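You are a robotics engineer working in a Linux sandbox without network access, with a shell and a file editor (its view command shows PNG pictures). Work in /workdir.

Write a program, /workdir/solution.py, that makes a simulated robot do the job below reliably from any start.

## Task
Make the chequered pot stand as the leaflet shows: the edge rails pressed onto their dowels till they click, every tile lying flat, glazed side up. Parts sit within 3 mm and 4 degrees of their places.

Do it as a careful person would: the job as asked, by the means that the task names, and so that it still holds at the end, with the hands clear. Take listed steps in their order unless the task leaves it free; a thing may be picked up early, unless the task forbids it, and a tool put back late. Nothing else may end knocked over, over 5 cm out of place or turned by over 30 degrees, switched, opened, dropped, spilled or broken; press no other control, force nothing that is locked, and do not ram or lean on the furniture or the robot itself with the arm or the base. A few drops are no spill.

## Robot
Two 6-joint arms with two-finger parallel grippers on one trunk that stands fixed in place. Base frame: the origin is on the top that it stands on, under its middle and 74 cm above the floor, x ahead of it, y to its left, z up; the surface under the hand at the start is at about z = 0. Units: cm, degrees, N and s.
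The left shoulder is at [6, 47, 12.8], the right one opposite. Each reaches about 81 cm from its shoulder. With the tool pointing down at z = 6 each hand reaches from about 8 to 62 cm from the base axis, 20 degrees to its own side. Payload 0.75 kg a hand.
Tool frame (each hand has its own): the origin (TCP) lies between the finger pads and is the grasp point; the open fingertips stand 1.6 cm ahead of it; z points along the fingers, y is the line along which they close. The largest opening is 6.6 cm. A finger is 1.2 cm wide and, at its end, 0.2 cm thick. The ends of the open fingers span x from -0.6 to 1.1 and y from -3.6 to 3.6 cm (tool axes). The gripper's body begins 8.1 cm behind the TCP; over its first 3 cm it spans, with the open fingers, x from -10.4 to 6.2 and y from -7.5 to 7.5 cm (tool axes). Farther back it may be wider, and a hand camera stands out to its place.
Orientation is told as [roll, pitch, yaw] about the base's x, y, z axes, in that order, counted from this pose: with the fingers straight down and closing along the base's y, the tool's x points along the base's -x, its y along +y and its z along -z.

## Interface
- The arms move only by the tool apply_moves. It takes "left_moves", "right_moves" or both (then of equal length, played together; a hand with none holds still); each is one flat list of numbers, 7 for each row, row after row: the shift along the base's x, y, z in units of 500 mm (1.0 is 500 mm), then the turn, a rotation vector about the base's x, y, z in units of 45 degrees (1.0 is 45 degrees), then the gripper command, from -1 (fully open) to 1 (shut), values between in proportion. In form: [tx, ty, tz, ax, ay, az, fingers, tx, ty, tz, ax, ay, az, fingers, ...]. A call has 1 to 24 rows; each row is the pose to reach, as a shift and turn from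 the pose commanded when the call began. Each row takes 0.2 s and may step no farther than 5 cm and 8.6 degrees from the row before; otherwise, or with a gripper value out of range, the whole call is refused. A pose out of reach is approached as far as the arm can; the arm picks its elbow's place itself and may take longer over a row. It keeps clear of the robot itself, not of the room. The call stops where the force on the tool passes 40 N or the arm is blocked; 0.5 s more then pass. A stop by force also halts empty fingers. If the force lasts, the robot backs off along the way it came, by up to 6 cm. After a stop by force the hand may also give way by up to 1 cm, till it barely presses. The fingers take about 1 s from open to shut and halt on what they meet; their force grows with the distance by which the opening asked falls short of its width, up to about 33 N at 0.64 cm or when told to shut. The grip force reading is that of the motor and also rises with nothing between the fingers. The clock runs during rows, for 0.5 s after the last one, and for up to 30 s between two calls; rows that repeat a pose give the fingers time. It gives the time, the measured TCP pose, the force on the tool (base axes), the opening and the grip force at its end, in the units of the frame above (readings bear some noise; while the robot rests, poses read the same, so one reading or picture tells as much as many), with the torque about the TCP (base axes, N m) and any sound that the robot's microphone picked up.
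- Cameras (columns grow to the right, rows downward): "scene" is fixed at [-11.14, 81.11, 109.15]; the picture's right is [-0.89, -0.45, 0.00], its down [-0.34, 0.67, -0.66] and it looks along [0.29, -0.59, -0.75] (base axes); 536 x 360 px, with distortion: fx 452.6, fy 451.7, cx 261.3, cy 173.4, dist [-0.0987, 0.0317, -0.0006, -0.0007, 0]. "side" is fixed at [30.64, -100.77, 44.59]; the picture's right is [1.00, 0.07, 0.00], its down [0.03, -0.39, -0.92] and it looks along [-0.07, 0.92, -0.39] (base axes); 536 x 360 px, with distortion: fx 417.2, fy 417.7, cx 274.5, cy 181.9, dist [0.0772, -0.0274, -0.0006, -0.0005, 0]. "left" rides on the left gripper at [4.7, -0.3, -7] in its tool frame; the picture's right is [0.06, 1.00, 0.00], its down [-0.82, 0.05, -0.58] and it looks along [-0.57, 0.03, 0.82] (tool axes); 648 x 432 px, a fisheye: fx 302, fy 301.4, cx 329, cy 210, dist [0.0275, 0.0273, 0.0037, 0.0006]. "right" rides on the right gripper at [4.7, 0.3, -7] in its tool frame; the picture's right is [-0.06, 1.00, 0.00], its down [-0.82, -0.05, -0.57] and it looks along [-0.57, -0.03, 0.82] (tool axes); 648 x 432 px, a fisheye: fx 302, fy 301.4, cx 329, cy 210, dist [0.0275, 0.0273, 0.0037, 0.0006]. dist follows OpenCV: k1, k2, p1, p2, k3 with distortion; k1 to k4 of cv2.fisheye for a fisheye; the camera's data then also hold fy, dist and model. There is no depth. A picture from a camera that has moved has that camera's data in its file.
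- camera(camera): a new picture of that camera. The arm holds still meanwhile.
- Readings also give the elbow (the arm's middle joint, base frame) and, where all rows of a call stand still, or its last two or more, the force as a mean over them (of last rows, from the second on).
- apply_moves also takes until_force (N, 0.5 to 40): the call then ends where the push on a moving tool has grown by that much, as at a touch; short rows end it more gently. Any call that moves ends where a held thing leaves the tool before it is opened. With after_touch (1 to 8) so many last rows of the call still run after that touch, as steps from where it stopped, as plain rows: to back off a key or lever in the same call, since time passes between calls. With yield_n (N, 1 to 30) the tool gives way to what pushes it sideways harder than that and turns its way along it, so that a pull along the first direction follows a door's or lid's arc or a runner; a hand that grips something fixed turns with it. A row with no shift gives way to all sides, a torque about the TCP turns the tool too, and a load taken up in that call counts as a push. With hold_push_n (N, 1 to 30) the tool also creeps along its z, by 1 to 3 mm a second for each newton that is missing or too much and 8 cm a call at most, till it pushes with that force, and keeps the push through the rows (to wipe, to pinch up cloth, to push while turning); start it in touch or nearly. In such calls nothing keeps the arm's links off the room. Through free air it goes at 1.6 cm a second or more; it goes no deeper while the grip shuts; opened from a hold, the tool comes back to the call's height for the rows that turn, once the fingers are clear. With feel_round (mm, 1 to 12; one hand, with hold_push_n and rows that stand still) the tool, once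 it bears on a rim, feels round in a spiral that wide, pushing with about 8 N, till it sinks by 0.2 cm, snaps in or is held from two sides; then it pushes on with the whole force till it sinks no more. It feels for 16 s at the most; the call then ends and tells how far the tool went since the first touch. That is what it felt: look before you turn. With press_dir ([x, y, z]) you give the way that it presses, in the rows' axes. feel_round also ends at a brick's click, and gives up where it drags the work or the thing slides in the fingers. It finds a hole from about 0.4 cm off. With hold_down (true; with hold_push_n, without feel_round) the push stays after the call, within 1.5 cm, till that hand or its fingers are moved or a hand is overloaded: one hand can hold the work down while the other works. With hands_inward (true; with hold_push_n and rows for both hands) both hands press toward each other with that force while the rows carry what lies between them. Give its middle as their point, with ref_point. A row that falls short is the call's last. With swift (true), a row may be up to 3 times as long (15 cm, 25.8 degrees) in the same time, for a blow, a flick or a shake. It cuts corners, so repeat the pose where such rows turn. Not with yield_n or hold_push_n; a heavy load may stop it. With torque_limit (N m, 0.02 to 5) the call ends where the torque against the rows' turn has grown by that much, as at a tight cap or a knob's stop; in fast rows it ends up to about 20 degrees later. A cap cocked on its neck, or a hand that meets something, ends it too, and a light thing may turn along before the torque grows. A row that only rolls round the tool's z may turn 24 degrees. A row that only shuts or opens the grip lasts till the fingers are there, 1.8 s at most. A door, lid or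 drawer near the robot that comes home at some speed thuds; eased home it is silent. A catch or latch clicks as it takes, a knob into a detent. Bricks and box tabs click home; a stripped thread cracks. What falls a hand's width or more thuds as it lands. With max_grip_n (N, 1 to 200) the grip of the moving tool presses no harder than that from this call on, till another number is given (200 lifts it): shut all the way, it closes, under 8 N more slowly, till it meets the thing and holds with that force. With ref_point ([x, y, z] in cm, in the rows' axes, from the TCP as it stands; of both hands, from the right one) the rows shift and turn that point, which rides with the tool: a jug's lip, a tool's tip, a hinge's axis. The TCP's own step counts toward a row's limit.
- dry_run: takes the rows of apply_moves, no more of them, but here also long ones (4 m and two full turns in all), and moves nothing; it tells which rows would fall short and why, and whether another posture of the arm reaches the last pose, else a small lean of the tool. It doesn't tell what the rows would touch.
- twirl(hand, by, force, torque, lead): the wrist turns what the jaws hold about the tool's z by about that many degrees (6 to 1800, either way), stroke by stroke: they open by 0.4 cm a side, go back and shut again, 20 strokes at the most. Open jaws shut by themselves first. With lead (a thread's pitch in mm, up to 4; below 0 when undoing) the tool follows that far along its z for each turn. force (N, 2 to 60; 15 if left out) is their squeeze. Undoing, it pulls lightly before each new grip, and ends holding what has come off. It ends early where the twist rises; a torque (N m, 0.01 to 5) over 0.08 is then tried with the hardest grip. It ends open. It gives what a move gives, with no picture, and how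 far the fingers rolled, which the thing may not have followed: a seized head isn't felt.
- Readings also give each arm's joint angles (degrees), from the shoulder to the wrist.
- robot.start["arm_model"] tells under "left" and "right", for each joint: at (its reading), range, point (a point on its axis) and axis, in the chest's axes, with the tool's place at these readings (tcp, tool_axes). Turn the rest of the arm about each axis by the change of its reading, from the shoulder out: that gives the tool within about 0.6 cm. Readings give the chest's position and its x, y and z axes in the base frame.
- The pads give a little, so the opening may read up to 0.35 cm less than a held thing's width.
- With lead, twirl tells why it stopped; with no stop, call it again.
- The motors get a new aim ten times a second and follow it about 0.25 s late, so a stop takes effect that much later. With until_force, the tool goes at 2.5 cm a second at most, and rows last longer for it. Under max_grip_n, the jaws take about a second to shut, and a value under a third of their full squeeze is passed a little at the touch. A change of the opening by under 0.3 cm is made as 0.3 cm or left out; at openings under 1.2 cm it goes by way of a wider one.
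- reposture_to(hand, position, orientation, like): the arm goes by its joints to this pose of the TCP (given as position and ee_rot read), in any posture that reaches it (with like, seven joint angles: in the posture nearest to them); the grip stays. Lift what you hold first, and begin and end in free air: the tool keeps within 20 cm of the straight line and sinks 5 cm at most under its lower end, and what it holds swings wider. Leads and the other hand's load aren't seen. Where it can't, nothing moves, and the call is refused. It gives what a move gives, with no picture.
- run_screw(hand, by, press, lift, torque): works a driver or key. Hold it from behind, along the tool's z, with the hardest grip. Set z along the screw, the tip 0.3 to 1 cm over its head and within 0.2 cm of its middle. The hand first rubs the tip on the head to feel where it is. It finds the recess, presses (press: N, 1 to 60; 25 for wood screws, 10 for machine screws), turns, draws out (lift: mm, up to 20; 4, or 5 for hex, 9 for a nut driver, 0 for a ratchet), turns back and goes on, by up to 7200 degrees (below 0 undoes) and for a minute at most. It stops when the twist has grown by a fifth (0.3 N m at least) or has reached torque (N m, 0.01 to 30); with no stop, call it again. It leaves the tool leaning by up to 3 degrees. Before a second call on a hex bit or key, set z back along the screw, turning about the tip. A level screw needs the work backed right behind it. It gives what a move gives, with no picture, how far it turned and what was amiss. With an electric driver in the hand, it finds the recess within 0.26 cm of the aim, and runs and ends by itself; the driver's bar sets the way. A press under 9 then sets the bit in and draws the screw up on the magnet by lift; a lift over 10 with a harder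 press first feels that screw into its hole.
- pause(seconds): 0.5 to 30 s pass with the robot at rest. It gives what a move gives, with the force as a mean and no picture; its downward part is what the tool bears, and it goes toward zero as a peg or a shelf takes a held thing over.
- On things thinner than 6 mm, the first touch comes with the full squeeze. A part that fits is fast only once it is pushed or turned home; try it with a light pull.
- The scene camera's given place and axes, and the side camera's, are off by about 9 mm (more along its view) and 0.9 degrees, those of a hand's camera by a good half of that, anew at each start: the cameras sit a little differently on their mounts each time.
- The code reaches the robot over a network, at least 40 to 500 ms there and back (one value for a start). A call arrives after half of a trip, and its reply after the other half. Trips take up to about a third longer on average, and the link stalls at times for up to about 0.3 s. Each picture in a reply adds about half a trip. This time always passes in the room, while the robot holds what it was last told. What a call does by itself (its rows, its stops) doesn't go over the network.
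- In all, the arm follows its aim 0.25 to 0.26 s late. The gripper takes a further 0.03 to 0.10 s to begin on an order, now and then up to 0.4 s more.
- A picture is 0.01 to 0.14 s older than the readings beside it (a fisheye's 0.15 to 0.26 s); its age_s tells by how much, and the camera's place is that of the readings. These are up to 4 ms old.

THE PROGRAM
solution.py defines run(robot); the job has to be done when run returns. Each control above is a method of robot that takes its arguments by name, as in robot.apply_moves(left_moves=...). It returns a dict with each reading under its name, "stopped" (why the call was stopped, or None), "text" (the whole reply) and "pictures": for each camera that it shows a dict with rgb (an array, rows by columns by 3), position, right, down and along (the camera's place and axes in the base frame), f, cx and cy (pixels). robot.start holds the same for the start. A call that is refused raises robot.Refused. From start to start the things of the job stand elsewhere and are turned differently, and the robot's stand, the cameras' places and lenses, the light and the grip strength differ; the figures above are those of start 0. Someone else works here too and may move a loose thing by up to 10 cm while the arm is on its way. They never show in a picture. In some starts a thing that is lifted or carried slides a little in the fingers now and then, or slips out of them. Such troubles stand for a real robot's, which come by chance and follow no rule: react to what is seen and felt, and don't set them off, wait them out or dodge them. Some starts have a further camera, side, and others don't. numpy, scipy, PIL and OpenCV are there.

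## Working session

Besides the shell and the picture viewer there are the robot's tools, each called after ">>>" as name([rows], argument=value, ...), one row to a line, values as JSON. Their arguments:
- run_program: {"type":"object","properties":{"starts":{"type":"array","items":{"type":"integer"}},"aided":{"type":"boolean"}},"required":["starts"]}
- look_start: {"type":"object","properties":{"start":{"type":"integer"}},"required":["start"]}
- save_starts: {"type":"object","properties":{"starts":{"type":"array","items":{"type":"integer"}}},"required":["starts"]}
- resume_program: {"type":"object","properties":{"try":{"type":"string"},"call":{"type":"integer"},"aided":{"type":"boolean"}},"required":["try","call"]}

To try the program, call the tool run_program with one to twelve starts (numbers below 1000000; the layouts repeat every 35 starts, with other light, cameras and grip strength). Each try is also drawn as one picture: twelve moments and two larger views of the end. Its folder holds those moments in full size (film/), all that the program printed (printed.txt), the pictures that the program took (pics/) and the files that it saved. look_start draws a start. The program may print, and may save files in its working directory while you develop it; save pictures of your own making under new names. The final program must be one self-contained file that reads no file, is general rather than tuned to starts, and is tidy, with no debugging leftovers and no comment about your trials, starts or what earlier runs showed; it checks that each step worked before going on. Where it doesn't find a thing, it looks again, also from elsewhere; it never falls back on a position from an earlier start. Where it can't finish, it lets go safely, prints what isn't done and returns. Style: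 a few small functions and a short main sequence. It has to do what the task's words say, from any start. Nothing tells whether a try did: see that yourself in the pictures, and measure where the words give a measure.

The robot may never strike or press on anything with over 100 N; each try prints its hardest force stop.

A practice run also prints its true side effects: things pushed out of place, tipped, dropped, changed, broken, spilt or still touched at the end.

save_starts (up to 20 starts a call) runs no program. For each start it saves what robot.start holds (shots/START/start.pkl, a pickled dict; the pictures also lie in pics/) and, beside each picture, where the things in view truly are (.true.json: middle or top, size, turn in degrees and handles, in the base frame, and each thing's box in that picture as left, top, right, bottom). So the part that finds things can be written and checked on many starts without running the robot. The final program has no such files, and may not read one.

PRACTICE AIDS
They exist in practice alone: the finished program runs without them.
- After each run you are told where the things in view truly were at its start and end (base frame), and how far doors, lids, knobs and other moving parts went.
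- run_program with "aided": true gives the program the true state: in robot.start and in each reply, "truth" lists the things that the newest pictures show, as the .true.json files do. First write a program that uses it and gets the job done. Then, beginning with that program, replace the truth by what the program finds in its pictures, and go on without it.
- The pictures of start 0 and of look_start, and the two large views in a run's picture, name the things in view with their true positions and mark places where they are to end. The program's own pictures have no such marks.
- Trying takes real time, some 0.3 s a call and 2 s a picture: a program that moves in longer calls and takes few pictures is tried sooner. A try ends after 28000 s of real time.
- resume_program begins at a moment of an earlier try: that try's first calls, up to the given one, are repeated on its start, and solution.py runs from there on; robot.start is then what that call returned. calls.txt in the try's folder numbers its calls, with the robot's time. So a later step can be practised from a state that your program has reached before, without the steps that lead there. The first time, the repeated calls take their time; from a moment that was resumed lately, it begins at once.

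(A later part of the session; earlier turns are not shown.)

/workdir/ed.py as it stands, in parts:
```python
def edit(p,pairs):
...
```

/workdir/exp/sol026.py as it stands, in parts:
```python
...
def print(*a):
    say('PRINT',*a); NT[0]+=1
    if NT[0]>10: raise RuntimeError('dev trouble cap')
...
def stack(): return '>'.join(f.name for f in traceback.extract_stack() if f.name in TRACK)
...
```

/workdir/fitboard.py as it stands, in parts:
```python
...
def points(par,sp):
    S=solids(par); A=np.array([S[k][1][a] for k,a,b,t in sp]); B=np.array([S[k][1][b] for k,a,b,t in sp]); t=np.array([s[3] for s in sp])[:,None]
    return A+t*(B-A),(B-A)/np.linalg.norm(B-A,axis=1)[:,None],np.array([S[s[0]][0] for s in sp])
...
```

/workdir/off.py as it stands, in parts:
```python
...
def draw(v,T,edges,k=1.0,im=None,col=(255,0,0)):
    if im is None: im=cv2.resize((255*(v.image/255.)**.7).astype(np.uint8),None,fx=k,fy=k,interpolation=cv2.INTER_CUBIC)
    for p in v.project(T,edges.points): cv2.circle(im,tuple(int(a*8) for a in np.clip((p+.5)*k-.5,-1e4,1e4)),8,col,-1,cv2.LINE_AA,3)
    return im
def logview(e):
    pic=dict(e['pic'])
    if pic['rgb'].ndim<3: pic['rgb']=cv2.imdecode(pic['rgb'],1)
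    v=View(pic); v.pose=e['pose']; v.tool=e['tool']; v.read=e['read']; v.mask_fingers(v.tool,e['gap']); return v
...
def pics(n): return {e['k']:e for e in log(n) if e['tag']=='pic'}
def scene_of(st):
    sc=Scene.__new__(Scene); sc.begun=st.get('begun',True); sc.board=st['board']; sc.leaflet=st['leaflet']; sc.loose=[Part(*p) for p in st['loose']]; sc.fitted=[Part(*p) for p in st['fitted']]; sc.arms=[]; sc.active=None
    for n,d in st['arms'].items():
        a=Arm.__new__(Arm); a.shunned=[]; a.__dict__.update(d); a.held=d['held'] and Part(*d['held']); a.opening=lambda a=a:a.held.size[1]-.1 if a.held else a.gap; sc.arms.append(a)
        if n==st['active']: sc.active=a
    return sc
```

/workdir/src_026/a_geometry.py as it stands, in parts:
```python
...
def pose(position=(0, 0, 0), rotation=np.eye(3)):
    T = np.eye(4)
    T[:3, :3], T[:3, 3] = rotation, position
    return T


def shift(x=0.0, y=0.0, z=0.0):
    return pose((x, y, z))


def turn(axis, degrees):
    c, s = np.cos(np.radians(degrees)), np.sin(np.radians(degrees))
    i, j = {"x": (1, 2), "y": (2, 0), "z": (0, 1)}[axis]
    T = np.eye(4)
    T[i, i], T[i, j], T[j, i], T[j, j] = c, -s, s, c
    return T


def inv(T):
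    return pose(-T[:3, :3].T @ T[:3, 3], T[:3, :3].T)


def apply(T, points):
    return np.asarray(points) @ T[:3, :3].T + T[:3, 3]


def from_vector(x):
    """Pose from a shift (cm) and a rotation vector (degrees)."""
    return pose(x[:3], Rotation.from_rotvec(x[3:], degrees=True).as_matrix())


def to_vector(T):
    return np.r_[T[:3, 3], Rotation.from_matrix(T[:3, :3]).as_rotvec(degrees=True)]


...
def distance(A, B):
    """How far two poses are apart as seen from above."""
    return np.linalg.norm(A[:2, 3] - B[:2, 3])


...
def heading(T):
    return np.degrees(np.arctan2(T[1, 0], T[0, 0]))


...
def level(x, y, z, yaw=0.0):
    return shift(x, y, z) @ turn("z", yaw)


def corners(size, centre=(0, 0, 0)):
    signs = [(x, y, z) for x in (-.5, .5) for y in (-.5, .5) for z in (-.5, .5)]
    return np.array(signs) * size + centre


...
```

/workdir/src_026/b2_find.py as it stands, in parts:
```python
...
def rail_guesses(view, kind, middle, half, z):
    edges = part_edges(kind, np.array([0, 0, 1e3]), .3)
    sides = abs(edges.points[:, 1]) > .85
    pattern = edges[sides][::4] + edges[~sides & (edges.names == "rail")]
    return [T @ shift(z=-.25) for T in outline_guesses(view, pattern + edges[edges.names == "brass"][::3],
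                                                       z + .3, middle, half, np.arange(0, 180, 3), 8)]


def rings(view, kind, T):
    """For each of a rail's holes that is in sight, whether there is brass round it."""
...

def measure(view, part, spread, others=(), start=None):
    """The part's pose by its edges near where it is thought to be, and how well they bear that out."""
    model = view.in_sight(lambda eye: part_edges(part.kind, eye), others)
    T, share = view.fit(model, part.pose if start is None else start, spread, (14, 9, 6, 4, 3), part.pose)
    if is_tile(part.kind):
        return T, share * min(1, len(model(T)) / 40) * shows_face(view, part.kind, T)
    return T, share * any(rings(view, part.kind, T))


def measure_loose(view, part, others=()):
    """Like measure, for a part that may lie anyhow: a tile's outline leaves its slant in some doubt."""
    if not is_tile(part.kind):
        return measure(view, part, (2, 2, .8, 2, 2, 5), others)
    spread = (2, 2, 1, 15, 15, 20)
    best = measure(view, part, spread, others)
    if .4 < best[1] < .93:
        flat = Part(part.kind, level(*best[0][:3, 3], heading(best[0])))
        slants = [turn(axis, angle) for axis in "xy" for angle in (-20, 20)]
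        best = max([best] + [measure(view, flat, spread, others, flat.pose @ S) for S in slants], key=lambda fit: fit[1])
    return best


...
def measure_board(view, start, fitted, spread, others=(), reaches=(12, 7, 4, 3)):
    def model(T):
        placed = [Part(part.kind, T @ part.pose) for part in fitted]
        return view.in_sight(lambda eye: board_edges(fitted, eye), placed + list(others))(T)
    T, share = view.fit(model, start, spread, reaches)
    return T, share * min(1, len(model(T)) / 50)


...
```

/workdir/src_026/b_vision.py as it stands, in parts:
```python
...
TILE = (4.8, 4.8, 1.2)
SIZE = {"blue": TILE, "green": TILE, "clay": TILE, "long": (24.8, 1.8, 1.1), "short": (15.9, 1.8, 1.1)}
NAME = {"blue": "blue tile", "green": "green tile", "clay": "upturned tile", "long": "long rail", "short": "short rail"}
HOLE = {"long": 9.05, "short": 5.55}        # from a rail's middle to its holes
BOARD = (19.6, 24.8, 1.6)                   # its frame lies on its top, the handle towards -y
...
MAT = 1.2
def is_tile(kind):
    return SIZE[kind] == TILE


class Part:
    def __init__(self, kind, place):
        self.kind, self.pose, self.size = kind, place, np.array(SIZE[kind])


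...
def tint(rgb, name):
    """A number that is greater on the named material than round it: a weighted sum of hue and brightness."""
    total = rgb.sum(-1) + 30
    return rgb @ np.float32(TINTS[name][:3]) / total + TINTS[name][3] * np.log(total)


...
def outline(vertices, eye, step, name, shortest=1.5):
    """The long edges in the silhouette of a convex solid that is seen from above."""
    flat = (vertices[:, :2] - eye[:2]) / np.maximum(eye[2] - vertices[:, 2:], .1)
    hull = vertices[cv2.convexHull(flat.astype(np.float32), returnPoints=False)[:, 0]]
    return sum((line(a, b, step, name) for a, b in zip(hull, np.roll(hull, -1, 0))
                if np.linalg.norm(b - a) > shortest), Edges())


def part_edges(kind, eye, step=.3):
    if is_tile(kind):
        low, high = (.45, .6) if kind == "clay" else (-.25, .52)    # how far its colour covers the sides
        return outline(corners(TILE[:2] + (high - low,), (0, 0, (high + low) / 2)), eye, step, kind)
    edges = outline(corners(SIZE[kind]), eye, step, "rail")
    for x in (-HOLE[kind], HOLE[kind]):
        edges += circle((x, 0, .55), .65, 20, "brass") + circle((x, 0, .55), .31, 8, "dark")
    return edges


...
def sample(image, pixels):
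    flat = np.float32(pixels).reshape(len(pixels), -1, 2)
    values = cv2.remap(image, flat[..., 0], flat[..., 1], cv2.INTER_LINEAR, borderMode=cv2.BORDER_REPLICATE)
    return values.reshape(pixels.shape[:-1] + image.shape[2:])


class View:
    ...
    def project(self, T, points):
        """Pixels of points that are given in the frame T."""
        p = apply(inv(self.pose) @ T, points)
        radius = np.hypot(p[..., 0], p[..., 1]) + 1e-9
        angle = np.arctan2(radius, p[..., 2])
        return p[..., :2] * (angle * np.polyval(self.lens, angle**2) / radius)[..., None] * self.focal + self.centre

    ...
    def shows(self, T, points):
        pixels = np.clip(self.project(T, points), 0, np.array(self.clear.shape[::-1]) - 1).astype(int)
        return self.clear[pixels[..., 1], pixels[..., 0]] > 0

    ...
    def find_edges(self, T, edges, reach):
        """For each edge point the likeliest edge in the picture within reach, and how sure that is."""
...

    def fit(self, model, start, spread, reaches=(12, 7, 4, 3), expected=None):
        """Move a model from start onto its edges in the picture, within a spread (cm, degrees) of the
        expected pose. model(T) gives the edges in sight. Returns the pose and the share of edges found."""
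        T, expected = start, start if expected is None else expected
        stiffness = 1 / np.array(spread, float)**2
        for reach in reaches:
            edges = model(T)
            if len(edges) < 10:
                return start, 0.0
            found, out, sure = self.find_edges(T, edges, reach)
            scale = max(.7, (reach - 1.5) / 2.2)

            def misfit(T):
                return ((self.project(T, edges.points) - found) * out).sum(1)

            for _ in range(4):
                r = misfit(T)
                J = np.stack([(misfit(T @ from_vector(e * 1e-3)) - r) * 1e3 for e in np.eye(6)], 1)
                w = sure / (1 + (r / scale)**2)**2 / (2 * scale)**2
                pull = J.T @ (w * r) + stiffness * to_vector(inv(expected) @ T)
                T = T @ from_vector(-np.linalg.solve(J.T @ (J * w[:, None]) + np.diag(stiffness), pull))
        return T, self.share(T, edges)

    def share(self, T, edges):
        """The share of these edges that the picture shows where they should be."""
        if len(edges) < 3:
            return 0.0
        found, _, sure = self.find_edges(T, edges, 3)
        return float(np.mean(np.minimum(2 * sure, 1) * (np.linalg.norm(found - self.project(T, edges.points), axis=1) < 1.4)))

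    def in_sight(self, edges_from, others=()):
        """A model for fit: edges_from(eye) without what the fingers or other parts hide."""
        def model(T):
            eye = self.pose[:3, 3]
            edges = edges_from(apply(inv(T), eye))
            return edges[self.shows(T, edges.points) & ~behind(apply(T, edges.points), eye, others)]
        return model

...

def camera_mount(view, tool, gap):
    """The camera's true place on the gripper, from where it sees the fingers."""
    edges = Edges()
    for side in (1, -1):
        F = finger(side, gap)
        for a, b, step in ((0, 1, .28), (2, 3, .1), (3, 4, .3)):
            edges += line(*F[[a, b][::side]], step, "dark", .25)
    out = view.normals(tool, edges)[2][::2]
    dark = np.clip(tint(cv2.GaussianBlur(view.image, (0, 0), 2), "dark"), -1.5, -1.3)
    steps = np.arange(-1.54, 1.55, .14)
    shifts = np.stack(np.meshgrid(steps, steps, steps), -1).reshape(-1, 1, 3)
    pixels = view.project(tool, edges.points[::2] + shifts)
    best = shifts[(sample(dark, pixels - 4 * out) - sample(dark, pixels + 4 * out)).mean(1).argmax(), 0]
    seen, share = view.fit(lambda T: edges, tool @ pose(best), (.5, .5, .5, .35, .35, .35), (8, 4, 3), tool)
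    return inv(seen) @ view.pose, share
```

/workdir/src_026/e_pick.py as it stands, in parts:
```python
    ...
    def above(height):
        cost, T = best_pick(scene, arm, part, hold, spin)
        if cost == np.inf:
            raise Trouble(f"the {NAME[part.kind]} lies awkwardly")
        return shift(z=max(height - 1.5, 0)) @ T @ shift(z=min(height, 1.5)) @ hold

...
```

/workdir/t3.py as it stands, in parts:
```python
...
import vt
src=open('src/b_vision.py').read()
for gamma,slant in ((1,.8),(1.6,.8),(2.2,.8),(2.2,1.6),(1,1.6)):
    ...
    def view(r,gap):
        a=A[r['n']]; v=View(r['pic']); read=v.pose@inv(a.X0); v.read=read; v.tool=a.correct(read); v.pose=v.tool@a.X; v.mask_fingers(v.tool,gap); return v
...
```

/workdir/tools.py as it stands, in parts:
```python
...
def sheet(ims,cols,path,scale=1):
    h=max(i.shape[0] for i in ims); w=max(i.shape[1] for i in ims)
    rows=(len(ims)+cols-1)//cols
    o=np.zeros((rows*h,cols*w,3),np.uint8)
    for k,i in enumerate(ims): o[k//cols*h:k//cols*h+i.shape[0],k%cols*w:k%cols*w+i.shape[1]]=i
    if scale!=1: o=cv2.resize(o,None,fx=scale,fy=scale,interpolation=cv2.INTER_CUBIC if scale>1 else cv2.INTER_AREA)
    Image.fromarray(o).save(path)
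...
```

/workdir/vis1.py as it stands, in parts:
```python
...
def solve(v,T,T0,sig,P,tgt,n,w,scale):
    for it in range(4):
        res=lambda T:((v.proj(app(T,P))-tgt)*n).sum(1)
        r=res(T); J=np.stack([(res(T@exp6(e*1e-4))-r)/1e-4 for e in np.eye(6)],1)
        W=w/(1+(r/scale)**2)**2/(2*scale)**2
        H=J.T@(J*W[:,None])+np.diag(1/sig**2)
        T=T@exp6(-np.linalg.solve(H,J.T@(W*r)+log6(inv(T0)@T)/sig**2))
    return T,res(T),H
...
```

```bash
cd /workdir && grep -n '^TILE\|^# ------' src/*.py && python3 - <<'E'
from ed import edit
edit('b_vision.py',[(('SIZE = {"blue"','HOLE = {'),'''LONG, SHORT = (24.8, 1.8, 1.1), (15.9, 1.8, 1.1)
SIZE = {"blue": TILE, "green": TILE, "long": LONG, "short": SHORT, "clay": TILE, "long back": LONG, "short back": SHORT,
        "long side": (24.8, 1.1, 1.8), "short side": (15.9, 1.1, 1.8)}
TUMBLED = {"blue": ["clay"], "green": ["clay"], "long": ["long side", "long back"],
           "short": ["short side", "short back"]}       # a part that has fallen may show another face
NAME = {"blue": "blue tile", "green": "green tile", "long": "long rail", "short": "short rail", "clay": "upturned tile",
        **dict.fromkeys(TUMBLED["long"] + TUMBLED["short"], "tumbled rail")}
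'''),
('''    edges = outline(corners(SIZE[kind]), eye, step, "rail")
''','''    if kind not in HOLE:
        return outline(corners(SIZE[kind]), eye, step, "rail", 1)
    edges = outline(corners(SIZE[kind]), eye, step, "rail")
''')])
edit('b2_find.py',[('abs(edges.points[:, 1]) > .85','abs(edges.ways[:, 0]) > .999'),
('''def measure(view, part''','''def dark_bar(view, kind, T):
    """Whether a tumbled rail's outline is darker than what lies beside it and beyond an end, and is seen from straight above."""
    length, width, height = SIZE[kind]
    inner = np.array([(x, 0, height / 2) for x in np.linspace(-1, 1, 9) * (length / 2 - .7)])
    inner = np.vstack([inner, inner, inner[[0, -1]]])
    outer = inner + np.repeat([(0, width / 2 + 1.1, 0), (0, -width / 2 - 1.1, 0), (-1.8, 0, 0), (1.8, 0, 0)], (9, 9, 1, 1), 0)
    shown = view.shows(T, inner) & view.shows(T, outer)
    darker = shown & (np.subtract(*tint(sample(view.image, view.project(T, np.stack([inner, outer]))), "rail")) > .04)
    eye = apply(inv(T), view.pose[:3, 3])
    return darker.sum() > .65 * max(shown.sum(), 10) and darker[-2:].any() and abs(eye[1]) < .35 * eye[2]


def measure(view, part'''),
('''    return T, share * any(rings(view, part.kind, T))
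''','''    return T, share * (any(rings(view, part.kind, T)) if part.kind in HOLE else dark_bar(view, part.kind, T))
'''),
('''        return measure(view, part, (2, 2, .8, 2, 2, 5), others)
''','''        return measure(view, part, (2, 2, 1.2, 2, 6, 5), others)
''')])
E
python3 - <<'E'
from off import *
P=pics('026_start10'); ims=[]
for k in (41,42,44,45,48,62,63,64):
    e=P[k]; v=logview(e); sc=scene_of(e['scene'])
    for kind in ('short side','short back'):
        for z,mid,half in ((MAT+.5,v.pose[:2,3],32),(MAT+2.2,v.pose[:2,3],32)):
            G=rail_guesses(v,kind,mid,half,z)
            G=[g for g in G if distance(g,shift(39.5,-25.9))<3]
            for g in G:
                model=v.in_sight(lambda eye:part_edges(kind,eye))
                T,s=v.fit(model,g,(2,2,1.2,2,6,5),(14,9,6,4,3),g)
                print(k,kind,z,to_vector(g)[[0,1,2,5]],'->',T[:3,3],'slope',round(np.degrees(np.arcsin(T[2,0])),1),round(s,2),dark_bar(v,kind,T),apply(inv(T),v.pose[:3,3]))
E
```

```text
src/a_geometry.py:8:# ---------------------------------------------------------------- poses (4 x 4, cm)
src/a_geometry.py:77:# ---------------------------------------------------------------- arm kinematics
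src/b2_find.py:3:# ---------------------------------------------------------------- finding things anywhere in a picture
src/b_vision.py:3:# ---------------------------------------------------------------- the kit (cm, each part about its middle)
src/b_vision.py:5:TILE = (4.8, 4.8, 1.2)
src/b_vision.py:33:# ---------------------------------------------------------------- edges that a camera should see
src/b_vision.py:130:# ---------------------------------------------------------------- pictures of the hand cameras
src/c_arm.py:3:# ---------------------------------------------------------------- an arm with its camera
src/d_scene.py:3:# ---------------------------------------------------------------- what is known of the table
src/d_scene.py:156:# ---------------------------------------------------------------- the board and the arms' errors
src/d_scene.py:248:# ---------------------------------------------------------------- the loose parts
src/e_pick.py:3:# ---------------------------------------------------------------- choosing and taking a part
src/e_pick.py:188:# ---------------------------------------------------------------- laying a part aside, and turning a tile over
src/f_fit.py:3:# ---------------------------------------------------------------- fitting a part
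src/g_main.py:3:# ---------------------------------------------------------------- the job
41 short side 1.7 [ 39.72 -26.98   1.75 132.  ] -> [ 39.71 -27.11   1.5 ] slope -1.3 0.53 False [ 19.14 -14.32  26.21]
41 short side 3.4000000000000004 [ 39.72 -25.48   3.45 129.  ] -> [ 39.28 -25.14   3.26] slope 0.1 0.51 False [ 18.35 -13.04  23.89]
41 short back 1.7 [ 40.02 -27.58   1.75 126.  ] -> [ 39.92 -27.78   1.27] slope -1.2 0.53 False [ 20.15 -14.09  26.44]
41 short back 3.4000000000000004 [ 39.72 -25.78   3.45 129.  ] -> [ 39.69 -25.7    3.9 ] slope 6.6 0.77 False [ 21.41 -13.14  21.05]
42 short side 1.7 [ 40.16 -26.94   1.75 126.  ] -> [ 39.38 -26.46   2.08] slope 0.7 0.7 True [ 9.83 -4.88 23.7 ]
42 short side 3.4000000000000004 [ 39.56 -25.74   3.45 129.  ] -> [ 39.43 -26.36   2.53] slope 3.4 0.71 True [10.9  -4.61 22.78]
42 short back 1.7 [ 39.86 -26.94   1.75 129.  ] -> [ 39.53 -26.28   1.99] slope -3.5 0.79 True [ 7.92 -4.63 24.48]
42 short back 3.4000000000000004 [ 39.56 -26.04   3.45 129.  ] -> [ 39.64 -26.17   2.6 ] slope 1.1 0.76 True [ 9.94 -4.41 23.12]
44 short side 1.7 [ 39.67 -26.59   1.75 129.  ] -> [ 39.31 -26.46   1.55] slope 1.0 0.82 True [ 9.19 -4.01 24.  ]
44 short side 3.4000000000000004 [ 39.67 -25.99   3.45 129.  ] -> [ 39.44 -26.32   2.52] slope 2.6 0.79 True [ 9.81 -3.58 22.79]
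44 short back 1.7 [ 39.67 -26.59   1.75 129.  ] -> [ 39.61 -26.15   2.29] slope -2.0 0.82 True [ 7.86 -3.63 23.7 ]
44 short back 3.4000000000000004 [ 39.67 -25.99   3.45 129.  ] -> [ 39.66 -26.13   2.54] slope 0.1 0.81 True [ 8.77 -3.4  23.16]
45 short side 1.7 [ 39.34 -26.32   1.75 132.  ] -> [ 39.41 -26.11   2.25] slope 1.2 0.54 True [-6.37  4.24 23.82]
45 short side 3.4000000000000004 [ 39.34 -26.62   3.45 132.  ] -> [ 39.   -26.17   5.34] slope 1.4 0.97 True [-6.7   4.11 20.67]
45 short back 1.7 [ 39.64 -26.32   1.75 129.  ] -> [ 40.09 -25.87  -0.99] slope 4.7 0.97 True [-4.49  3.69 27.55]
45 short back 3.4000000000000004 [ 39.64 -26.32   3.45 126.  ] -> [ 39.56 -26.05   2.84] slope 0.6 0.38 True [-6.89  3.41 23.23]
48 short side 1.7 [ 40.65 -27.21   1.75 129.  ] -> [ 39.18 -26.13   3.86] slope 8.6 0.92 False [32.88  8.32 18.94]
48 short side 3.4000000000000004 [ 39.15 -26.01   3.45 129.  ] -> [ 37.75 -24.7    4.65] slope 5.1 0.81 False [29.43  8.44 20.4 ]
48 short back 1.7 [ 41.25 -27.51   1.75 126.  ] -> [ 42.   -28.14   0.92] slope 0.4 0.83 False [32.61 10.12 26.76]
48 short back 1.7 [ 39.45 -25.71   1.75 129.  ] -> [ 40.38 -26.09   1.21] slope 2.8 0.76 False [31.29  9.37 25.19]
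48 short back 3.4000000000000004 [ 39.15 -26.01   3.45 129.  ] -> [ 40.02 -26.36   2.51] slope -0.4 0.67 False [29.83  8.99 25.6 ]
48 short back 3.4000000000000004 [ 37.35 -23.91   3.45 126.  ] -> [ 38.17 -24.33   3.13] slope -2.3 0.59 True [26.24  8.75 25.85]
62 short side 1.7 [ 38.5  -24.47   1.75 126.  ] -> [ 38.76 -24.29   1.57] slope -0.3 0.47 False [ 4.07  6.57 25.57]
62 short side 1.7 [ 40.   -26.57   1.75 126.  ] -> [ 39.9  -25.81   1.52] slope 1.4 0.58 True [ 6.78  6.5  25.45]
62 short side 3.4000000000000004 [ 38.5  -25.07   3.45 126.  ] -> [ 37.99 -25.19   5.37] slope 2.4 0.8 False [ 5.45  6.15 21.32]
62 short back 1.7 [ 39.7  -25.97   1.75 129.  ] -> [ 40.05 -25.59  -0.14] slope 3.0 0.95 True [ 7.56  6.47 26.95]
62 short back 1.7 [ 37.9  -23.57   1.75 129.  ] -> [ 38.37 -23.36  -0.07] slope 4.2 0.79 False [ 5.37  6.49 26.92]
62 short back 3.4000000000000004 [ 39.4  -25.97   3.45 129.  ] -> [ 39.29 -26.51   3.74] slope 1.7 0.7 True [ 7.02  5.79 23.14]
63 short side 1.7 [ 39.82 -26.47   1.75 126.  ] -> [ 39.31 -26.3    2.13] slope 2.0 0.52 True [ 2.59 -5.46 25.12]
63 short side 3.4000000000000004 [ 39.82 -26.17   3.45 129.  ] -> [ 39.34 -26.06   2.83] slope 0.3 0.55 True [ 1.62 -5.43 24.46]
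63 short side 3.4000000000000004 [ 41.32 -28.27   3.45 129.  ] -> [ 41.95 -28.43   4.51] slope 0.8 0.57 False [ 5.38 -5.29 22.63]
63 short side 3.4000000000000004 [ 38.02 -23.77   3.45 126.  ] -> [ 38.13 -24.07   4.09] slope 0.7 0.8 False [-0.55 -5.84 23.03]
63 short back 1.7 [ 39.82 -26.77   1.75 129.  ] -> [ 39.81 -26.99   0.81] slope 1.8 0.64 True [ 3.4  -5.46 26.43]
63 short back 1.7 [ 38.32 -24.67   1.75 132.  ] -> [ 37.82 -24.89   0.27] slope 2.6 0.7 False [ 0.9  -5.25 27.13]
63 short back 3.4000000000000004 [ 39.52 -25.87   3.45 129.  ] -> [ 39.58 -25.82   3.16] slope -0.2 0.59 True [ 1.38 -4.96 24.17]
64 short back 1.7 [ 39.96 -26.79   1.75 126.  ] -> [ 39.57 -26.27   2.53] slope 1.1 0.56 False [  5.67 -13.97  24.78]
64 short back 3.4000000000000004 [ 39.96 -25.29   3.45 126.  ] -> [ 39.8  -24.64   5.01] slope 4.3 0.84 False [  5.65 -12.84  22.02]
```

```bash
cd /workdir && cp src_026/* src/ && python3 - <<'E'
from ed import edit
edit('b_vision.py',[(('SIZE = {"blue"','HOLE = {'),'''SIZE = {"blue": TILE, "green": TILE, "long": (24.8, 1.8, 1.1), "short": (15.9, 1.8, 1.1),
        "clay": TILE, "rolled long": (24.8, 1.1, 1.8), "rolled short": (15.9, 1.1, 1.8)}
FALLEN = {"blue": "clay", "green": "clay", "long": "rolled long", "short": "rolled short"}      # with another face up
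NAME = {"blue": "blue tile", "green": "green tile", "long": "long rail", "short": "short rail",
        "clay": "upturned tile", "rolled long": "rolled rail", "rolled short": "rolled rail"}
'''),
('''class Part:''','''def is_rolled(kind):
    return kind.startswith("rolled")


class Part:'''),
('''    edges = outline(corners(SIZE[kind]), eye, step, "rail")
''','''    if is_rolled(kind):
        edges = outline(corners(SIZE[kind]), eye, .15, "rail", 1)
        return edges[(abs(edges.ways[:, 0]) < .5) | (np.arange(len(edges)) % 4 == 0)]
    edges = outline(corners(SIZE[kind]), eye, step, "rail")
''')])
edit('b2_find.py',[('''    edges = part_edges(kind, np.array([0, 0, 1e3]), .3)
''','''    edges = part_edges(kind.split()[-1], np.array([0, 0, 1e3]), .3)
'''),
('''def measure(view, part''','''def dark_bar(view, kind, T):
    """Whether a rail's outline is darker than what lies beside it and beyond an end."""
    inner = np.outer(np.r_[np.linspace(-1, 1, 9), np.linspace(-1, 1, 9), -1, 1], (SIZE[kind][0] / 2 - .7, 0, 0))
    outer = inner + np.repeat([(0, 2, 0), (0, -2, 0), (-2, 0, 0), (2, 0, 0)], (9, 9, 1, 1), 0)
    shown = view.shows(T, inner) & view.shows(T, outer)
    darker = shown & (np.subtract(*tint(sample(view.image, view.project(T, np.stack([inner, outer]))), "rail")) > .04)
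    return darker.sum() > .6 * max(shown.sum(), 8) and darker[-2:].any()


def measure(view, part'''),
('''    return T, share * any(rings(view, part.kind, T))
''','''    if is_rolled(part.kind):
        T = level(*T[:3, 3], heading(T)) @ turn("y", -np.degrees(np.arcsin(T[2, 0])))
        return T, share * dark_bar(view, part.kind, T)
    return T, share * any(rings(view, part.kind, T))
'''),
('''    if not is_tile(part.kind):
        return measure(view, part, (2, 2, .8, 2, 2, 5), others)
''','''    if is_rolled(part.kind):
        starts = [part.pose @ shift(x) @ turn("x", roll) for x in (-1, 0, 1) for roll in (-20, 20)]
        return max((measure(view, part, (2, 2, 2, 90, 15, 5), others, T) for T in starts), key=lambda fit: fit[1])
    if not is_tile(part.kind):
        return measure(view, part, (2, 2, .8, 2, 2, 5), others)
''')])
E
python3 - <<'E'
from off import *
import time
P=pics('026_start10'); ims=[]
for k in (41,42,43,44,45,48,62,63,64):
    e=P[k]; v=logview(e); sc=scene_of(e['scene']); t=time.time()
    kind='rolled short'
    for z,mid,half in ((MAT+.5,v.pose[:2,3],32),(4.1,sc.board[:2,3],13)):
        for g in rail_guesses(v,kind,mid,half,z):
            T,s=measure_loose(v,Part(kind,g))
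            if s>.5 or distance(g,shift(39.5,-25.9))<3: print(k,z,to_vector(g)[[0,1,2,5]],'->',T[:3,3],'slope',round(np.degrees(np.arcsin(T[2,0])),1),round(s,2),apply(inv(T),v.pose[:3,3]))
    print(round(time.time()-t,1))
E
```

```text
41 1.7 [ 35.52 -16.18   1.75   0.  ] -> [ 34.34 -16.6    1.93] slope 2.4 0.57 [ 5.11 13.75 25.15]
41 1.7 [ 40.32 -27.58   1.75 126.  ] -> [ 39.79 -27.12   1.74] slope 1.1 0.6 [ 20.84 -13.44  25.14]
41 1.7 [ 39.42 -17.68   1.75   0.  ] -> [ 39.44 -18.13   1.5 ] slope -1.6 0.85 [-2.33 15.32 25.71]
41 1.7 [ 33.42 -17.68   1.75   0.  ] -> [ 34.11 -17.86   1.87] slope 4.5 0.85 [ 6.61 14.9  24.95]
41 1.7 [ 34.92 -21.88   1.75 135.  ] -> [ 35.5  -22.47   1.66] slope 1.1 0.54 [ 12.75 -15.63  25.36]
41 4.1 [ 36.84 -16.22   4.15   0.  ] -> [ 36.24 -15.62   5.62] slope -0.3 0.89 [ 1.65 12.86 21.66]
41 4.1 [ 34.14 -16.22   4.15   0.  ] -> [ 34.97 -17.04   3.23] slope 1.9 0.87 [ 4.1  14.22 23.92]
41 4.1 [28.74 -9.02  4.15 87.  ] -> [28.55 -8.85  4.67] slope 1.4 0.67 [ 6.77 -9.47 22.44]
41 4.1 [ 39.54 -16.22   4.15   0.  ] -> [ 40.19 -16.51   4.18] slope -0.5 0.79 [-2.38 13.7  23.07]
41 4.1 [29.04 -4.82  4.15 96.  ] -> [28.41 -5.06  4.3 ] slope -3.8 0.79 [ 0.56 -9.75 23.05]
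1.8
42 1.7 [ 40.46 -26.94   1.75 126.  ] -> [ 39.53 -26.28   2.08] slope 0.5 0.77 [ 9.7 -4.8 23.7]
42 1.7 [ 34.46 -16.74   1.75   0.  ] -> [ 34.86 -16.76   2.96] slope -1.1 0.85 [ 1.75  0.83 22.95]
42 1.7 [46.16 -9.84  1.75 87.  ] -> [45.61 -9.77  3.88] slope -2.4 0.81 [-7.25  8.42 21.71]
42 4.1 [ 36.55 -16.63   4.15   0.  ] -> [ 34.92 -16.75   3.06] slope -1.1 0.82 [ 1.72  0.83 22.84]
42 4.1 [ 45.25 -10.03   4.15  87.  ] -> [44.66 -9.58  6.3 ] slope -3.0 0.82 [-7.56  7.44 19.21]
42 4.1 [ 39.85 -16.93   4.15   0.  ] -> [ 40.14 -16.76   4.14] slope -3.3 0.85 [-4.34  0.81 21.52]
1.7
43 1.7 [ 35.41 -16.48   1.75   0.  ] -> [ 35.36 -17.95   0.68] slope 5.9 0.63 [ 7.4  18.5  25.64]
43 1.7 [ 40.81 -27.58   1.75 123.  ] -> [ 40.48 -27.74   2.12] slope 8.0 0.64 [ 28.29 -13.75  21.1 ]
43 1.7 [ 38.11 -16.78   1.75   0.  ] -> [ 37.58 -17.57   1.24] slope -0.7 0.72 [ 0.48 18.43 25.72]
43 1.7 [ 34.81 -22.18   1.75 135.  ] -> [ 35.85 -22.53   2.25] slope -3.1 0.52 [ 12.21 -19.25  25.39]
43 1.7 [ 37.21 -24.28   1.75 132.  ] -> [ 37.44 -23.6    2.67] slope -0.9 0.61 [ 15.92 -18.24  24.53]
43 1.7 [ 32.41 -16.48   1.75   0.  ] -> [ 34.01 -17.37   1.23] slope 0.2 0.64 [ 4.84 18.22 25.71]
43 4.1 [ 36.85 -16.33   4.15   0.  ] -> [ 35.   -17.09   3.29] slope 2.3 0.84 [ 5.22 17.82 23.47]
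43 4.1 [ 39.25 -15.43   4.15 174.  ] -> [ 38.51 -15.66   3.88] slope -1.7 0.57 [ -0.94 -16.48  23.05]
43 4.1 [45.25 -9.13  4.15 93.  ] -> [45.8  -9.21  3.58] slope -6.3 0.76 [ 7.17  7.19 24.31]
43 4.1 [29.05 -1.33  4.15 93.  ] -> [28.69 -1.28  4.76] slope -2.2 0.74 [  1.14 -10.24  22.25]
43 4.1 [29.05 -9.13  4.15 84.  ] -> [28.5  -9.45  4.53] slope 7.5 0.65 [13.74 -9.74 20.82]
1.8
44 1.7 [ 39.97 -26.59   1.75 129.  ] -> [ 39.29 -26.46   2.25] slope 0.3 0.88 [ 8.85 -4.18 23.39]
44 1.7 [46.27 -5.29  1.75 90.  ] -> [45.94 -5.22  3.17] slope 0.1 0.75 [-11.85   9.03  22.53]
44 1.7 [ 34.57 -16.69   1.75   0.  ] -> [ 34.23 -16.72   1.7 ] slope 1.0 0.83 [ 3.05 -0.36 23.93]
44 4.1 [ 45.25 -11.23   4.15  87.  ] -> [ 45.34 -10.98   4.58] slope -1.7 0.58 [-6.87  8.37 20.91]
44 4.1 [ 39.85 -16.93   4.15   0.  ] -> [ 40.1  -16.76   4.01] slope -2.4 0.83 [-4.12 -0.33 21.52]
1.7
45 1.7 [ 39.34 -26.02   1.75 126.  ] -> [ 39.6  -26.04   1.97] slope 7.9 1.0 [-3.5   4.03 24.73]
45 1.7 [ 55.84 -14.62   1.75  90.  ] -> [ 55.4  -14.26   1.3 ] slope -1.3 0.9 [-20.57  14.18  24.21]
0.9
48 1.7 [ 40.95 -27.81   1.75 129.  ] -> [ 40.94 -27.35   2.01] slope 5.2 0.92 [33.72  8.74 22.87]
48 1.7 [ 38.55 -24.51   1.75 126.  ] -> [ 38.44 -24.67   3.12] slope -4.6 0.74 [25.29  9.88 26.86]
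48 1.7 [ 42.75 -30.21   1.75 132.  ] -> [ 42.92 -29.76   1.42] slope 9.4 0.68 [38.68  7.83 20.43]
48 1.7 [ 18.45 -13.11   1.75  90.  ] -> [ 18.26 -13.02   1.66] slope -0.3 0.53 [ 5.09  3.5  26.24]
48 1.7 [ 18.45 -16.41   1.75  93.  ] -> [ 18.48 -16.22   1.54] slope 1.3 0.64 [ 9.05  3.68 26.12]
48 4.1 [ 36.55 -16.63   4.15   0.  ] -> [ 35.11 -16.16   5.62] slope 6.4 0.91 [-17.39   9.16  24.35]
48 4.1 [ 39.85 -16.63   4.15   0.  ] -> [ 40.25 -16.6    4.49] slope -1.1 0.82 [-26.01   8.55  22.91]
48 4.1 [27.25 -1.63  4.15 87.  ] -> [26.98 -1.67  4.57] slope -3.2 0.52 [-7.84 12.03 22.89]
1.6
62 1.7 [ 39.7  -25.97   1.75 132.  ] -> [ 39.75 -25.98   1.72] slope 6.6 0.97 [ 9.24  6.25 24.47]
62 1.7 [ 37.9  -23.57   1.75 132.  ] -> [ 37.97 -23.63   1.95] slope -4.6 0.0 [ 1.07  6.48 25.31]
0.9
63 1.7 [ 40.12 -26.47   1.75 126.  ] -> [ 39.63 -26.38   2.4 ] slope 6.4 0.77 [ 4.85 -5.25 24.53]
63 1.7 [ 39.22 -16.87   1.75   0.  ] -> [ 38.73 -16.79   3.34] slope 2.0 0.82 [ 4.56 -4.66 23.84]
63 1.7 [ 33.82 -16.87   1.75   0.  ] -> [ 33.86 -16.49   1.9 ] slope 2.5 0.83 [ 9.73 -4.89 25.02]
63 1.7 [ 58.72 -22.57   1.75 177.  ] -> [ 58.79 -23.03   1.75] slope 6.7 0.65 [19.32 -0.29 23.47]
63 4.1 [ 37.15 -17.23   4.15   0.  ] -> [ 38.28 -17.22   5.74] slope 3.3 0.82 [ 5.42 -4.2  21.31]
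63 4.1 [ 39.85 -17.23   4.15   0.  ] -> [ 38.67 -16.86   3.67] slope 5.7 0.82 [ 6.17 -4.55 23.15]
1.5
64 1.7 [ 51.66 -24.09   1.75  87.  ] -> [ 51.92 -23.79   1.98] slope 6.6 0.57 [13.32  4.71 24.08]
64 1.7 [ 39.96 -27.09   1.75 126.  ] -> [ 39.55 -26.73   1.66] slope 1.8 0.6 [  7.27 -13.89  25.54]
64 1.7 [ 33.36 -16.89   1.75   0.  ] -> [ 34.54 -16.82   2.91] slope 0.4 0.82 [12.68  3.48 24.42]
64 4.1 [ 36.85 -16.03   4.15 171.  ] -> [ 36.94 -16.21   3.18] slope 2.3 0.58 [-8.61 -4.31 24.6 ]
64 4.1 [ 39.85 -16.63   4.15 177.  ] -> [ 38.77 -16.8    3.27] slope -1.4 0.88 [-8.87 -3.42 23.94]
1.7
```

```bash
cd /workdir && python3 - <<'E'
from off import *
P=pics('026_start10'); ims=[]
for k in (42,44,63,62):
    e=P[k]; v=logview(e); sc=scene_of(e['scene'])
    kind='rolled short'
    g=[g for g in rail_guesses(v,kind,v.pose[:2,3],32,1.7) if distance(g,shift(39.7,-26.3))<1.5][0]
    model=v.in_sight(lambda eye:part_edges(kind,eye))
    fits=[v.fit(model,g@shift(x)@turn('x',r),(2,2,2,90,15,5),(14,9,6,4,3),g) for x in (-1,0,1) for r in (-20,20)]
    for T,s in fits: print(k,to_vector(inv(level(39.5,-25.9,3.2,129))@T),round(s,2))
    T=max(fits,key=lambda f:f[1])[0]
    im=draw(v,T,model(T),3); px=(v.project(np.eye(4),np.array([39.5,-25.9,3.2]))*3).astype(int)
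    x0=np.clip(px[0]-300,0,648*3-600); y0=np.clip(px[1]-330,0,432*3-660)
    ims.append(im[y0:y0+660,x0:x0+600])
sheet(ims,2,'v/a.png',1)
E
```

```text
42 [ -1.64   0.27  -1.65 -28.43  -8.13  -2.89] 0.65
42 [-1.69  0.29 -1.59 48.34 10.3  -0.63] 0.49
42 [ -1.32   0.2   -1.3  -26.73  -7.98  -2.62] 0.62
42 [-1.46  0.05 -1.66 19.94 -7.48 -4.16] 0.55
42 [ -0.31   0.22  -1.12 -22.58  -0.77   1.12] 0.77
42 [-0.68 -0.12 -1.02 19.24 -4.7  -4.14] 0.46
44 [-0.29  0.39 -0.98  3.96 -0.02  0.52] 0.85
44 [-0.3   0.52 -0.95 12.44 -0.2   1.09] 0.88
44 [-0.3   0.4  -0.86  4.95 -1.26  0.69] 0.83
44 [-0.31  0.51 -0.92 12.33 -0.54  1.07] 0.86
44 [-0.31  0.4  -0.81  5.7  -1.81  0.72] 0.85
44 [-0.31  0.51 -0.91 12.29 -0.66  1.06] 0.86
63 [ -0.8    0.33  -1.38 -11.69  -8.23  -1.56] 0.72
63 [-0.39  0.47 -1.87 37.84 14.54 -0.01] 0.73
63 [ -0.8    0.33  -1.38 -11.7   -8.19  -1.54] 0.72
63 [-0.39  0.47 -1.87 37.84 14.32  0.02] 0.73
63 [ -0.45   0.2   -0.8  -10.73  -6.39  -0.81] 0.77
63 [-0.03  0.26 -0.84 34.76 11.76  0.56] 0.72
62 [ -0.22  -0.17  -1.46 -43.75  -0.05  -2.37] 0.96
62 [-0.22 -0.14 -1.48 14.62 -6.63  0.2 ] 0.97
62 [ -0.22  -0.17  -1.46 -43.75  -0.05  -2.37] 0.96
62 [-0.22 -0.14 -1.48 14.62 -6.63  0.2 ] 0.97
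62 [ -0.22  -0.17  -1.46 -43.74  -0.05  -2.37] 0.96
62 [-0.22 -0.14 -1.48 14.61 -6.65  0.21] 0.97
```

View /workdir/v/a.png

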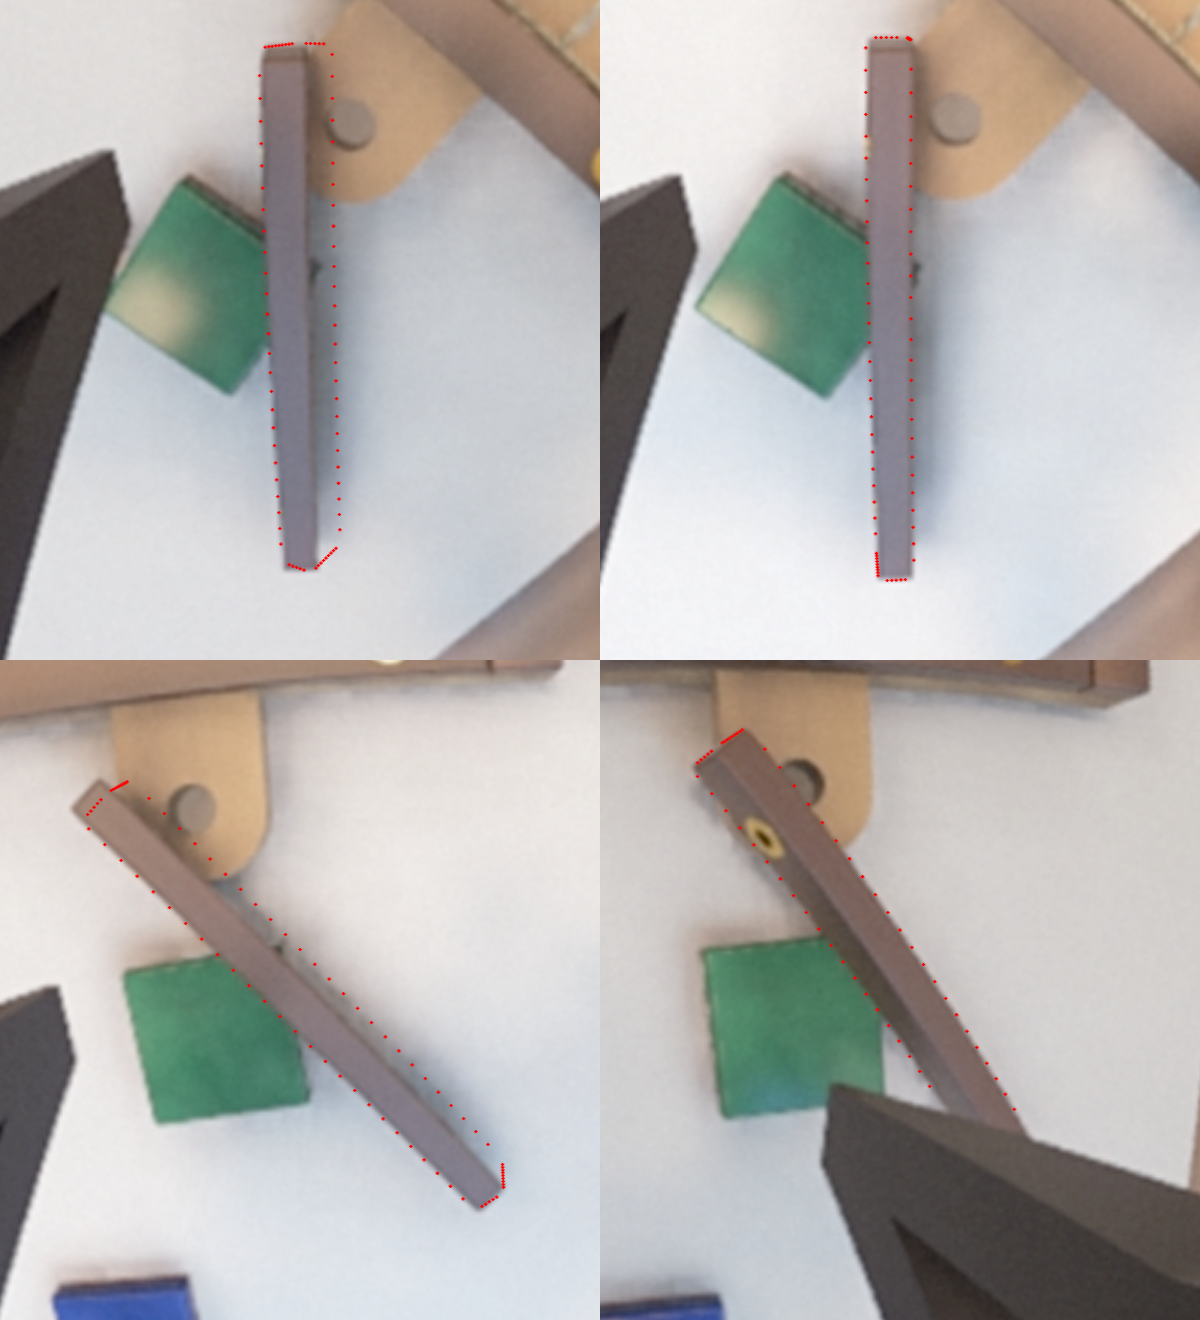

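```bash
cd /workdir && cp src_026/* src/ && python3 - <<'E'
from ed import edit
edit('b_vision.py',[(('SIZE = {"blue"','HOLE = {'),'''SIZE = {"blue": TILE, "green": TILE, "clay": TILE, "long": (24.8, 1.8, 1.1), "short": (15.9, 1.8, 1.1),
        "upturned long": (24.8, 1.8, 1.1), "upturned short": (15.9, 1.8, 1.1),
        "edgewise long": (24.8, 1.1, 1.8), "edgewise short": (15.9, 1.1, 1.8)}
FALLEN = {"blue": ["clay"], "green": ["clay"], "long": ["upturned long", "edgewise long"],
          "short": ["upturned short", "edgewise short"]}        # how a part may lie with another face up
NAME = {kind: kind + (" tile" if size == TILE else " rail") for kind, size in SIZE.items()}
'''),
('''    edges = outline(corners(SIZE[kind]), eye, step, "rail")
''','''    if kind not in HOLE:
        return outline(corners(SIZE[kind]), eye, step, "rail", 1)
    edges = outline(corners(SIZE[kind]), eye, step, "rail")
'''),
(('    def fit(self, model','    def share(self'),''),
('''def camera_mount(''','''def fit(sights, start, spread, reaches=(12, 7, 4, 3), expected=None):
    """Move a model from start onto its edges in pictures, within a spread (cm, degrees) of the expected pose. A sight
    is a view and a function that gives the edges which it shows at a pose. Returns the pose and the share of edges found."""
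    T, expected = start, start if expected is None else expected
    stiffness = 1 / np.array(spread, float)**2
    for reach in reaches:
        shown = [(view, model(T)) for view, model in sights]
        if min(len(edges) for _, edges in shown) < 10:
            return start, 0.0
        found, out, sure = map(np.concatenate, zip(*(view.find_edges(T, edges, reach) for view, edges in shown)))
        scale = max(.7, (reach - 1.5) / 2.2)

        def misfit(T):
            return ((np.vstack([view.project(T, edges.points) for view, edges in shown]) - found) * out).sum(1)

        for _ in range(4):
            r = misfit(T)
            J = np.stack([(misfit(T @ from_vector(e * 1e-3)) - r) * 1e3 for e in np.eye(6)], 1)
            w = sure / (1 + (r / scale)**2)**2 / (2 * scale)**2
            pull = J.T @ (w * r) + stiffness * to_vector(inv(expected) @ T)
            T = T @ from_vector(-np.linalg.solve(J.T @ (J * w[:, None]) + np.diag(stiffness), pull))
    return T, np.mean([view.share(T, edges) for view, edges in shown])


def camera_mount('''),
('view.fit(lambda T: edges, tool @ pose(best), (.5, .5, .5, .35, .35, .35), (8, 4, 3), tool)','fit([(view, lambda T: edges)], tool @ pose(best), (.5, .5, .5, .35, .35, .35), (8, 4, 3), tool)'),
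])
edit('b2_find.py',[('''    edges = part_edges(kind, np.array([0, 0, 1e3]), .3)
    sides = abs(edges.points[:, 1]) > .85
''','''    edges = part_edges(kind, np.array([0, 0, 1e3]), .3)
    sides = (edges.names == "rail") & (abs(edges.ways[:, 0]) > .9)
'''),
('''def measure(view, part''','''def dark_bar(view, kind, T):
    """Whether a rail's outline is darker than what lies beside it and beyond an end."""
    inner = np.outer(np.r_[np.linspace(-1, 1, 9), np.linspace(-1, 1, 9), -1, 1], (SIZE[kind][0] / 2 - .7, 0, 0))
    outer = inner + np.repeat([(0, 2, 0), (0, -2, 0), (-2, 0, 0), (2, 0, 0)], (9, 9, 1, 1), 0)
    shown = view.shows(T, inner) & view.shows(T, outer)
    darker = shown & (np.subtract(*tint(sample(view.image, view.project(T, np.stack([inner, outer]))), "rail")) > .04)
    return darker.sum() > .6 * max(shown.sum(), 8) and darker[-2:].any()


def measure(view, part'''),
('view.fit(model, part.pose if','fit([(view, model)], part.pose if'),
('view.fit(model, start, spread, reaches)','fit([(view, model)], start, spread, reaches)'),
('''    return T, share * any(rings(view, part.kind, T))
''','''    return T, share * (part.kind not in HOLE or any(rings(view, part.kind, T)))
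'''),
])
E
grep -n 'key=lambda fit\|for fit in\|fit = \|fit\.' src/*.py | cut -c1-170
python3 - <<'E'
from off import *
import time
P=pics('026_start10')
for ks in ((63,44,62),(44,42,45),(63,45),(62,63,64)):
    V=[logview(P[k]) for k in ks]; t=time.time(); R=[]
    for kind in FALLEN['short']:
        sights=[(v,v.in_sight(lambda eye:part_edges(kind,eye))) for v in V]
        for z in (1.7,3,4.3):
            for g in rail_guesses(V[0],kind,(39.7,-26.5),3,z):
                for sl in (-6,6):
                    T,s=fit(sights,g@turn('y',sl),(2,2,2,15,15,8),(14,9,6,4,3),g); R.append((s,kind,to_vector(inv(level(39.5,-25.9,3.2,129))@T)))
    print(ks,len(R),round(time.time()-t,1))
    R.sort(key=lambda r:-r[0])
    for kind in FALLEN['short']:
        for r in [r for r in R if r[1]==kind][:4]: print('  ',round(r[0],2),r[1],r[2])
E
```

```text
src/b2_find.py:114:        best = max([best] + [measure(view, flat, spread, others, flat.pose @ S) for S in slants], key=lambda fit: fit[1])
src/d_scene.py:203:        seen, share = max([(seen, share)] + fits, key=lambda fit: fit[1])
src/d_scene.py:209:    A sight is (arm, tool pose as read, board in the tool's frame). Returns the misfit."""
src/d_scene.py:220:    fit = least_squares(misfit, np.r_[scene.board[:2, 3], heading(scene.board), np.zeros(18)], loss="soft_l1")
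src/d_scene.py:221:    scene.board = level(*fit.x[:2], MAT + BOARD[2], fit.x[2])
src/d_scene.py:222:    for arm, error in errors(fit.x).items():
src/d_scene.py:224:    return np.sqrt(np.mean(fit.fun[:6 * len(sights)]**2))
src/d_scene.py:241:                    misfit = fit_errors(scene, sights)
src/e_pick.py:106:        seen, share = max([(seen, share)] + [fit for fit in fits if distance(fit[0], part.pose) < 2.5], key=lambda fit: fit[1])
src/e_pick.py:147:        seen, share = max([(seen, share + .05)] + slid, key=lambda fit: fit[1])
(63, 44, 62) 36 1.9
   0.74 upturned short [-0.25  0.17 -0.85 12.71 -7.39  0.38]
   0.74 upturned short [-0.25  0.17 -0.85 12.5  -7.39  0.36]
   0.7 upturned short [-0.25  0.15 -0.9   8.78 -7.35  0.13]
   0.69 upturned short [-3.5   0.11 -1.43 -0.67 -6.58 -0.63]
   0.85 edgewise short [-0.27  0.23  0.01  6.35 -7.54 -0.09]
   0.84 edgewise short [-0.29  0.25  0.03  8.04 -7.59  0.13]
   0.84 edgewise short [-0.29  0.25  0.03  8.04 -7.59  0.13]
   0.84 edgewise short [-0.29  0.25  0.03  8.05 -7.59  0.13]
(44, 42, 45) 40 2.1
   0.63 upturned short [-0.29  0.13 -0.91  6.38  1.54  1.39]
   0.62 upturned short [-0.29  0.14 -0.95  6.62  1.92  1.46]
   0.62 upturned short [-0.29  0.14 -0.95  6.63  1.92  1.46]
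   0.62 upturned short [ 1.83  0.13 -0.89  0.93 -7.18 -0.5 ]
   0.79 edgewise short [-0.23  0.23  0.19  8.09 -8.02  0.04]
   0.79 edgewise short [-0.25  0.24  0.19  8.34 -7.8   0.1 ]
   0.79 edgewise short [-0.24  0.24  0.19  8.34 -7.87  0.09]
   0.79 edgewise short [-0.25  0.24  0.19  8.62 -7.8   0.13]
(63, 45) 36 1.3
   0.74 upturned short [ -0.22   0.06  -0.94 -14.56  -7.32  -1.37]
   0.7 upturned short [  1.8    0.04  -0.68 -14.57  -7.3   -1.39]
   0.67 upturned short [  2.25   0.04  -0.64 -14.55  -7.09  -1.3 ]
   0.6 upturned short [-0.2   0.22 -0.88 15.81  2.86  1.71]
   0.88 edgewise short [-0.11  0.23  0.12  8.75 -7.5   0.16]
   0.88 edgewise short [-0.11  0.23  0.12  8.75 -7.5   0.16]
   0.87 edgewise short [-0.11  0.23  0.12  8.76 -7.52  0.16]
   0.87 edgewise short [-0.11  0.23  0.12  8.76 -7.52  0.16]
(62, 63, 64) 38 1.9
   0.6 upturned short [ 2.16  0.17 -0.46 15.19 -7.36  0.54]
   0.58 upturned short [ 2.16  0.16 -0.49 13.22 -7.06  0.26]
   0.58 upturned short [ 2.16  0.16 -0.49 13.27 -7.06  0.26]
   0.58 upturned short [ 2.38  0.18 -0.4  10.68 -7.37  0.24]
   0.84 edgewise short [-0.31  0.25  0.08  9.14 -7.04  0.16]
   0.71 edgewise short [-3.47  0.28 -0.31  9.   -6.9   0.15]
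   0.71 edgewise short [-3.47  0.28 -0.31  9.01 -6.9   0.15]
   0.64 edgewise short [-0.2   0.05 -0.73 11.75 -0.82 -2.25]
```

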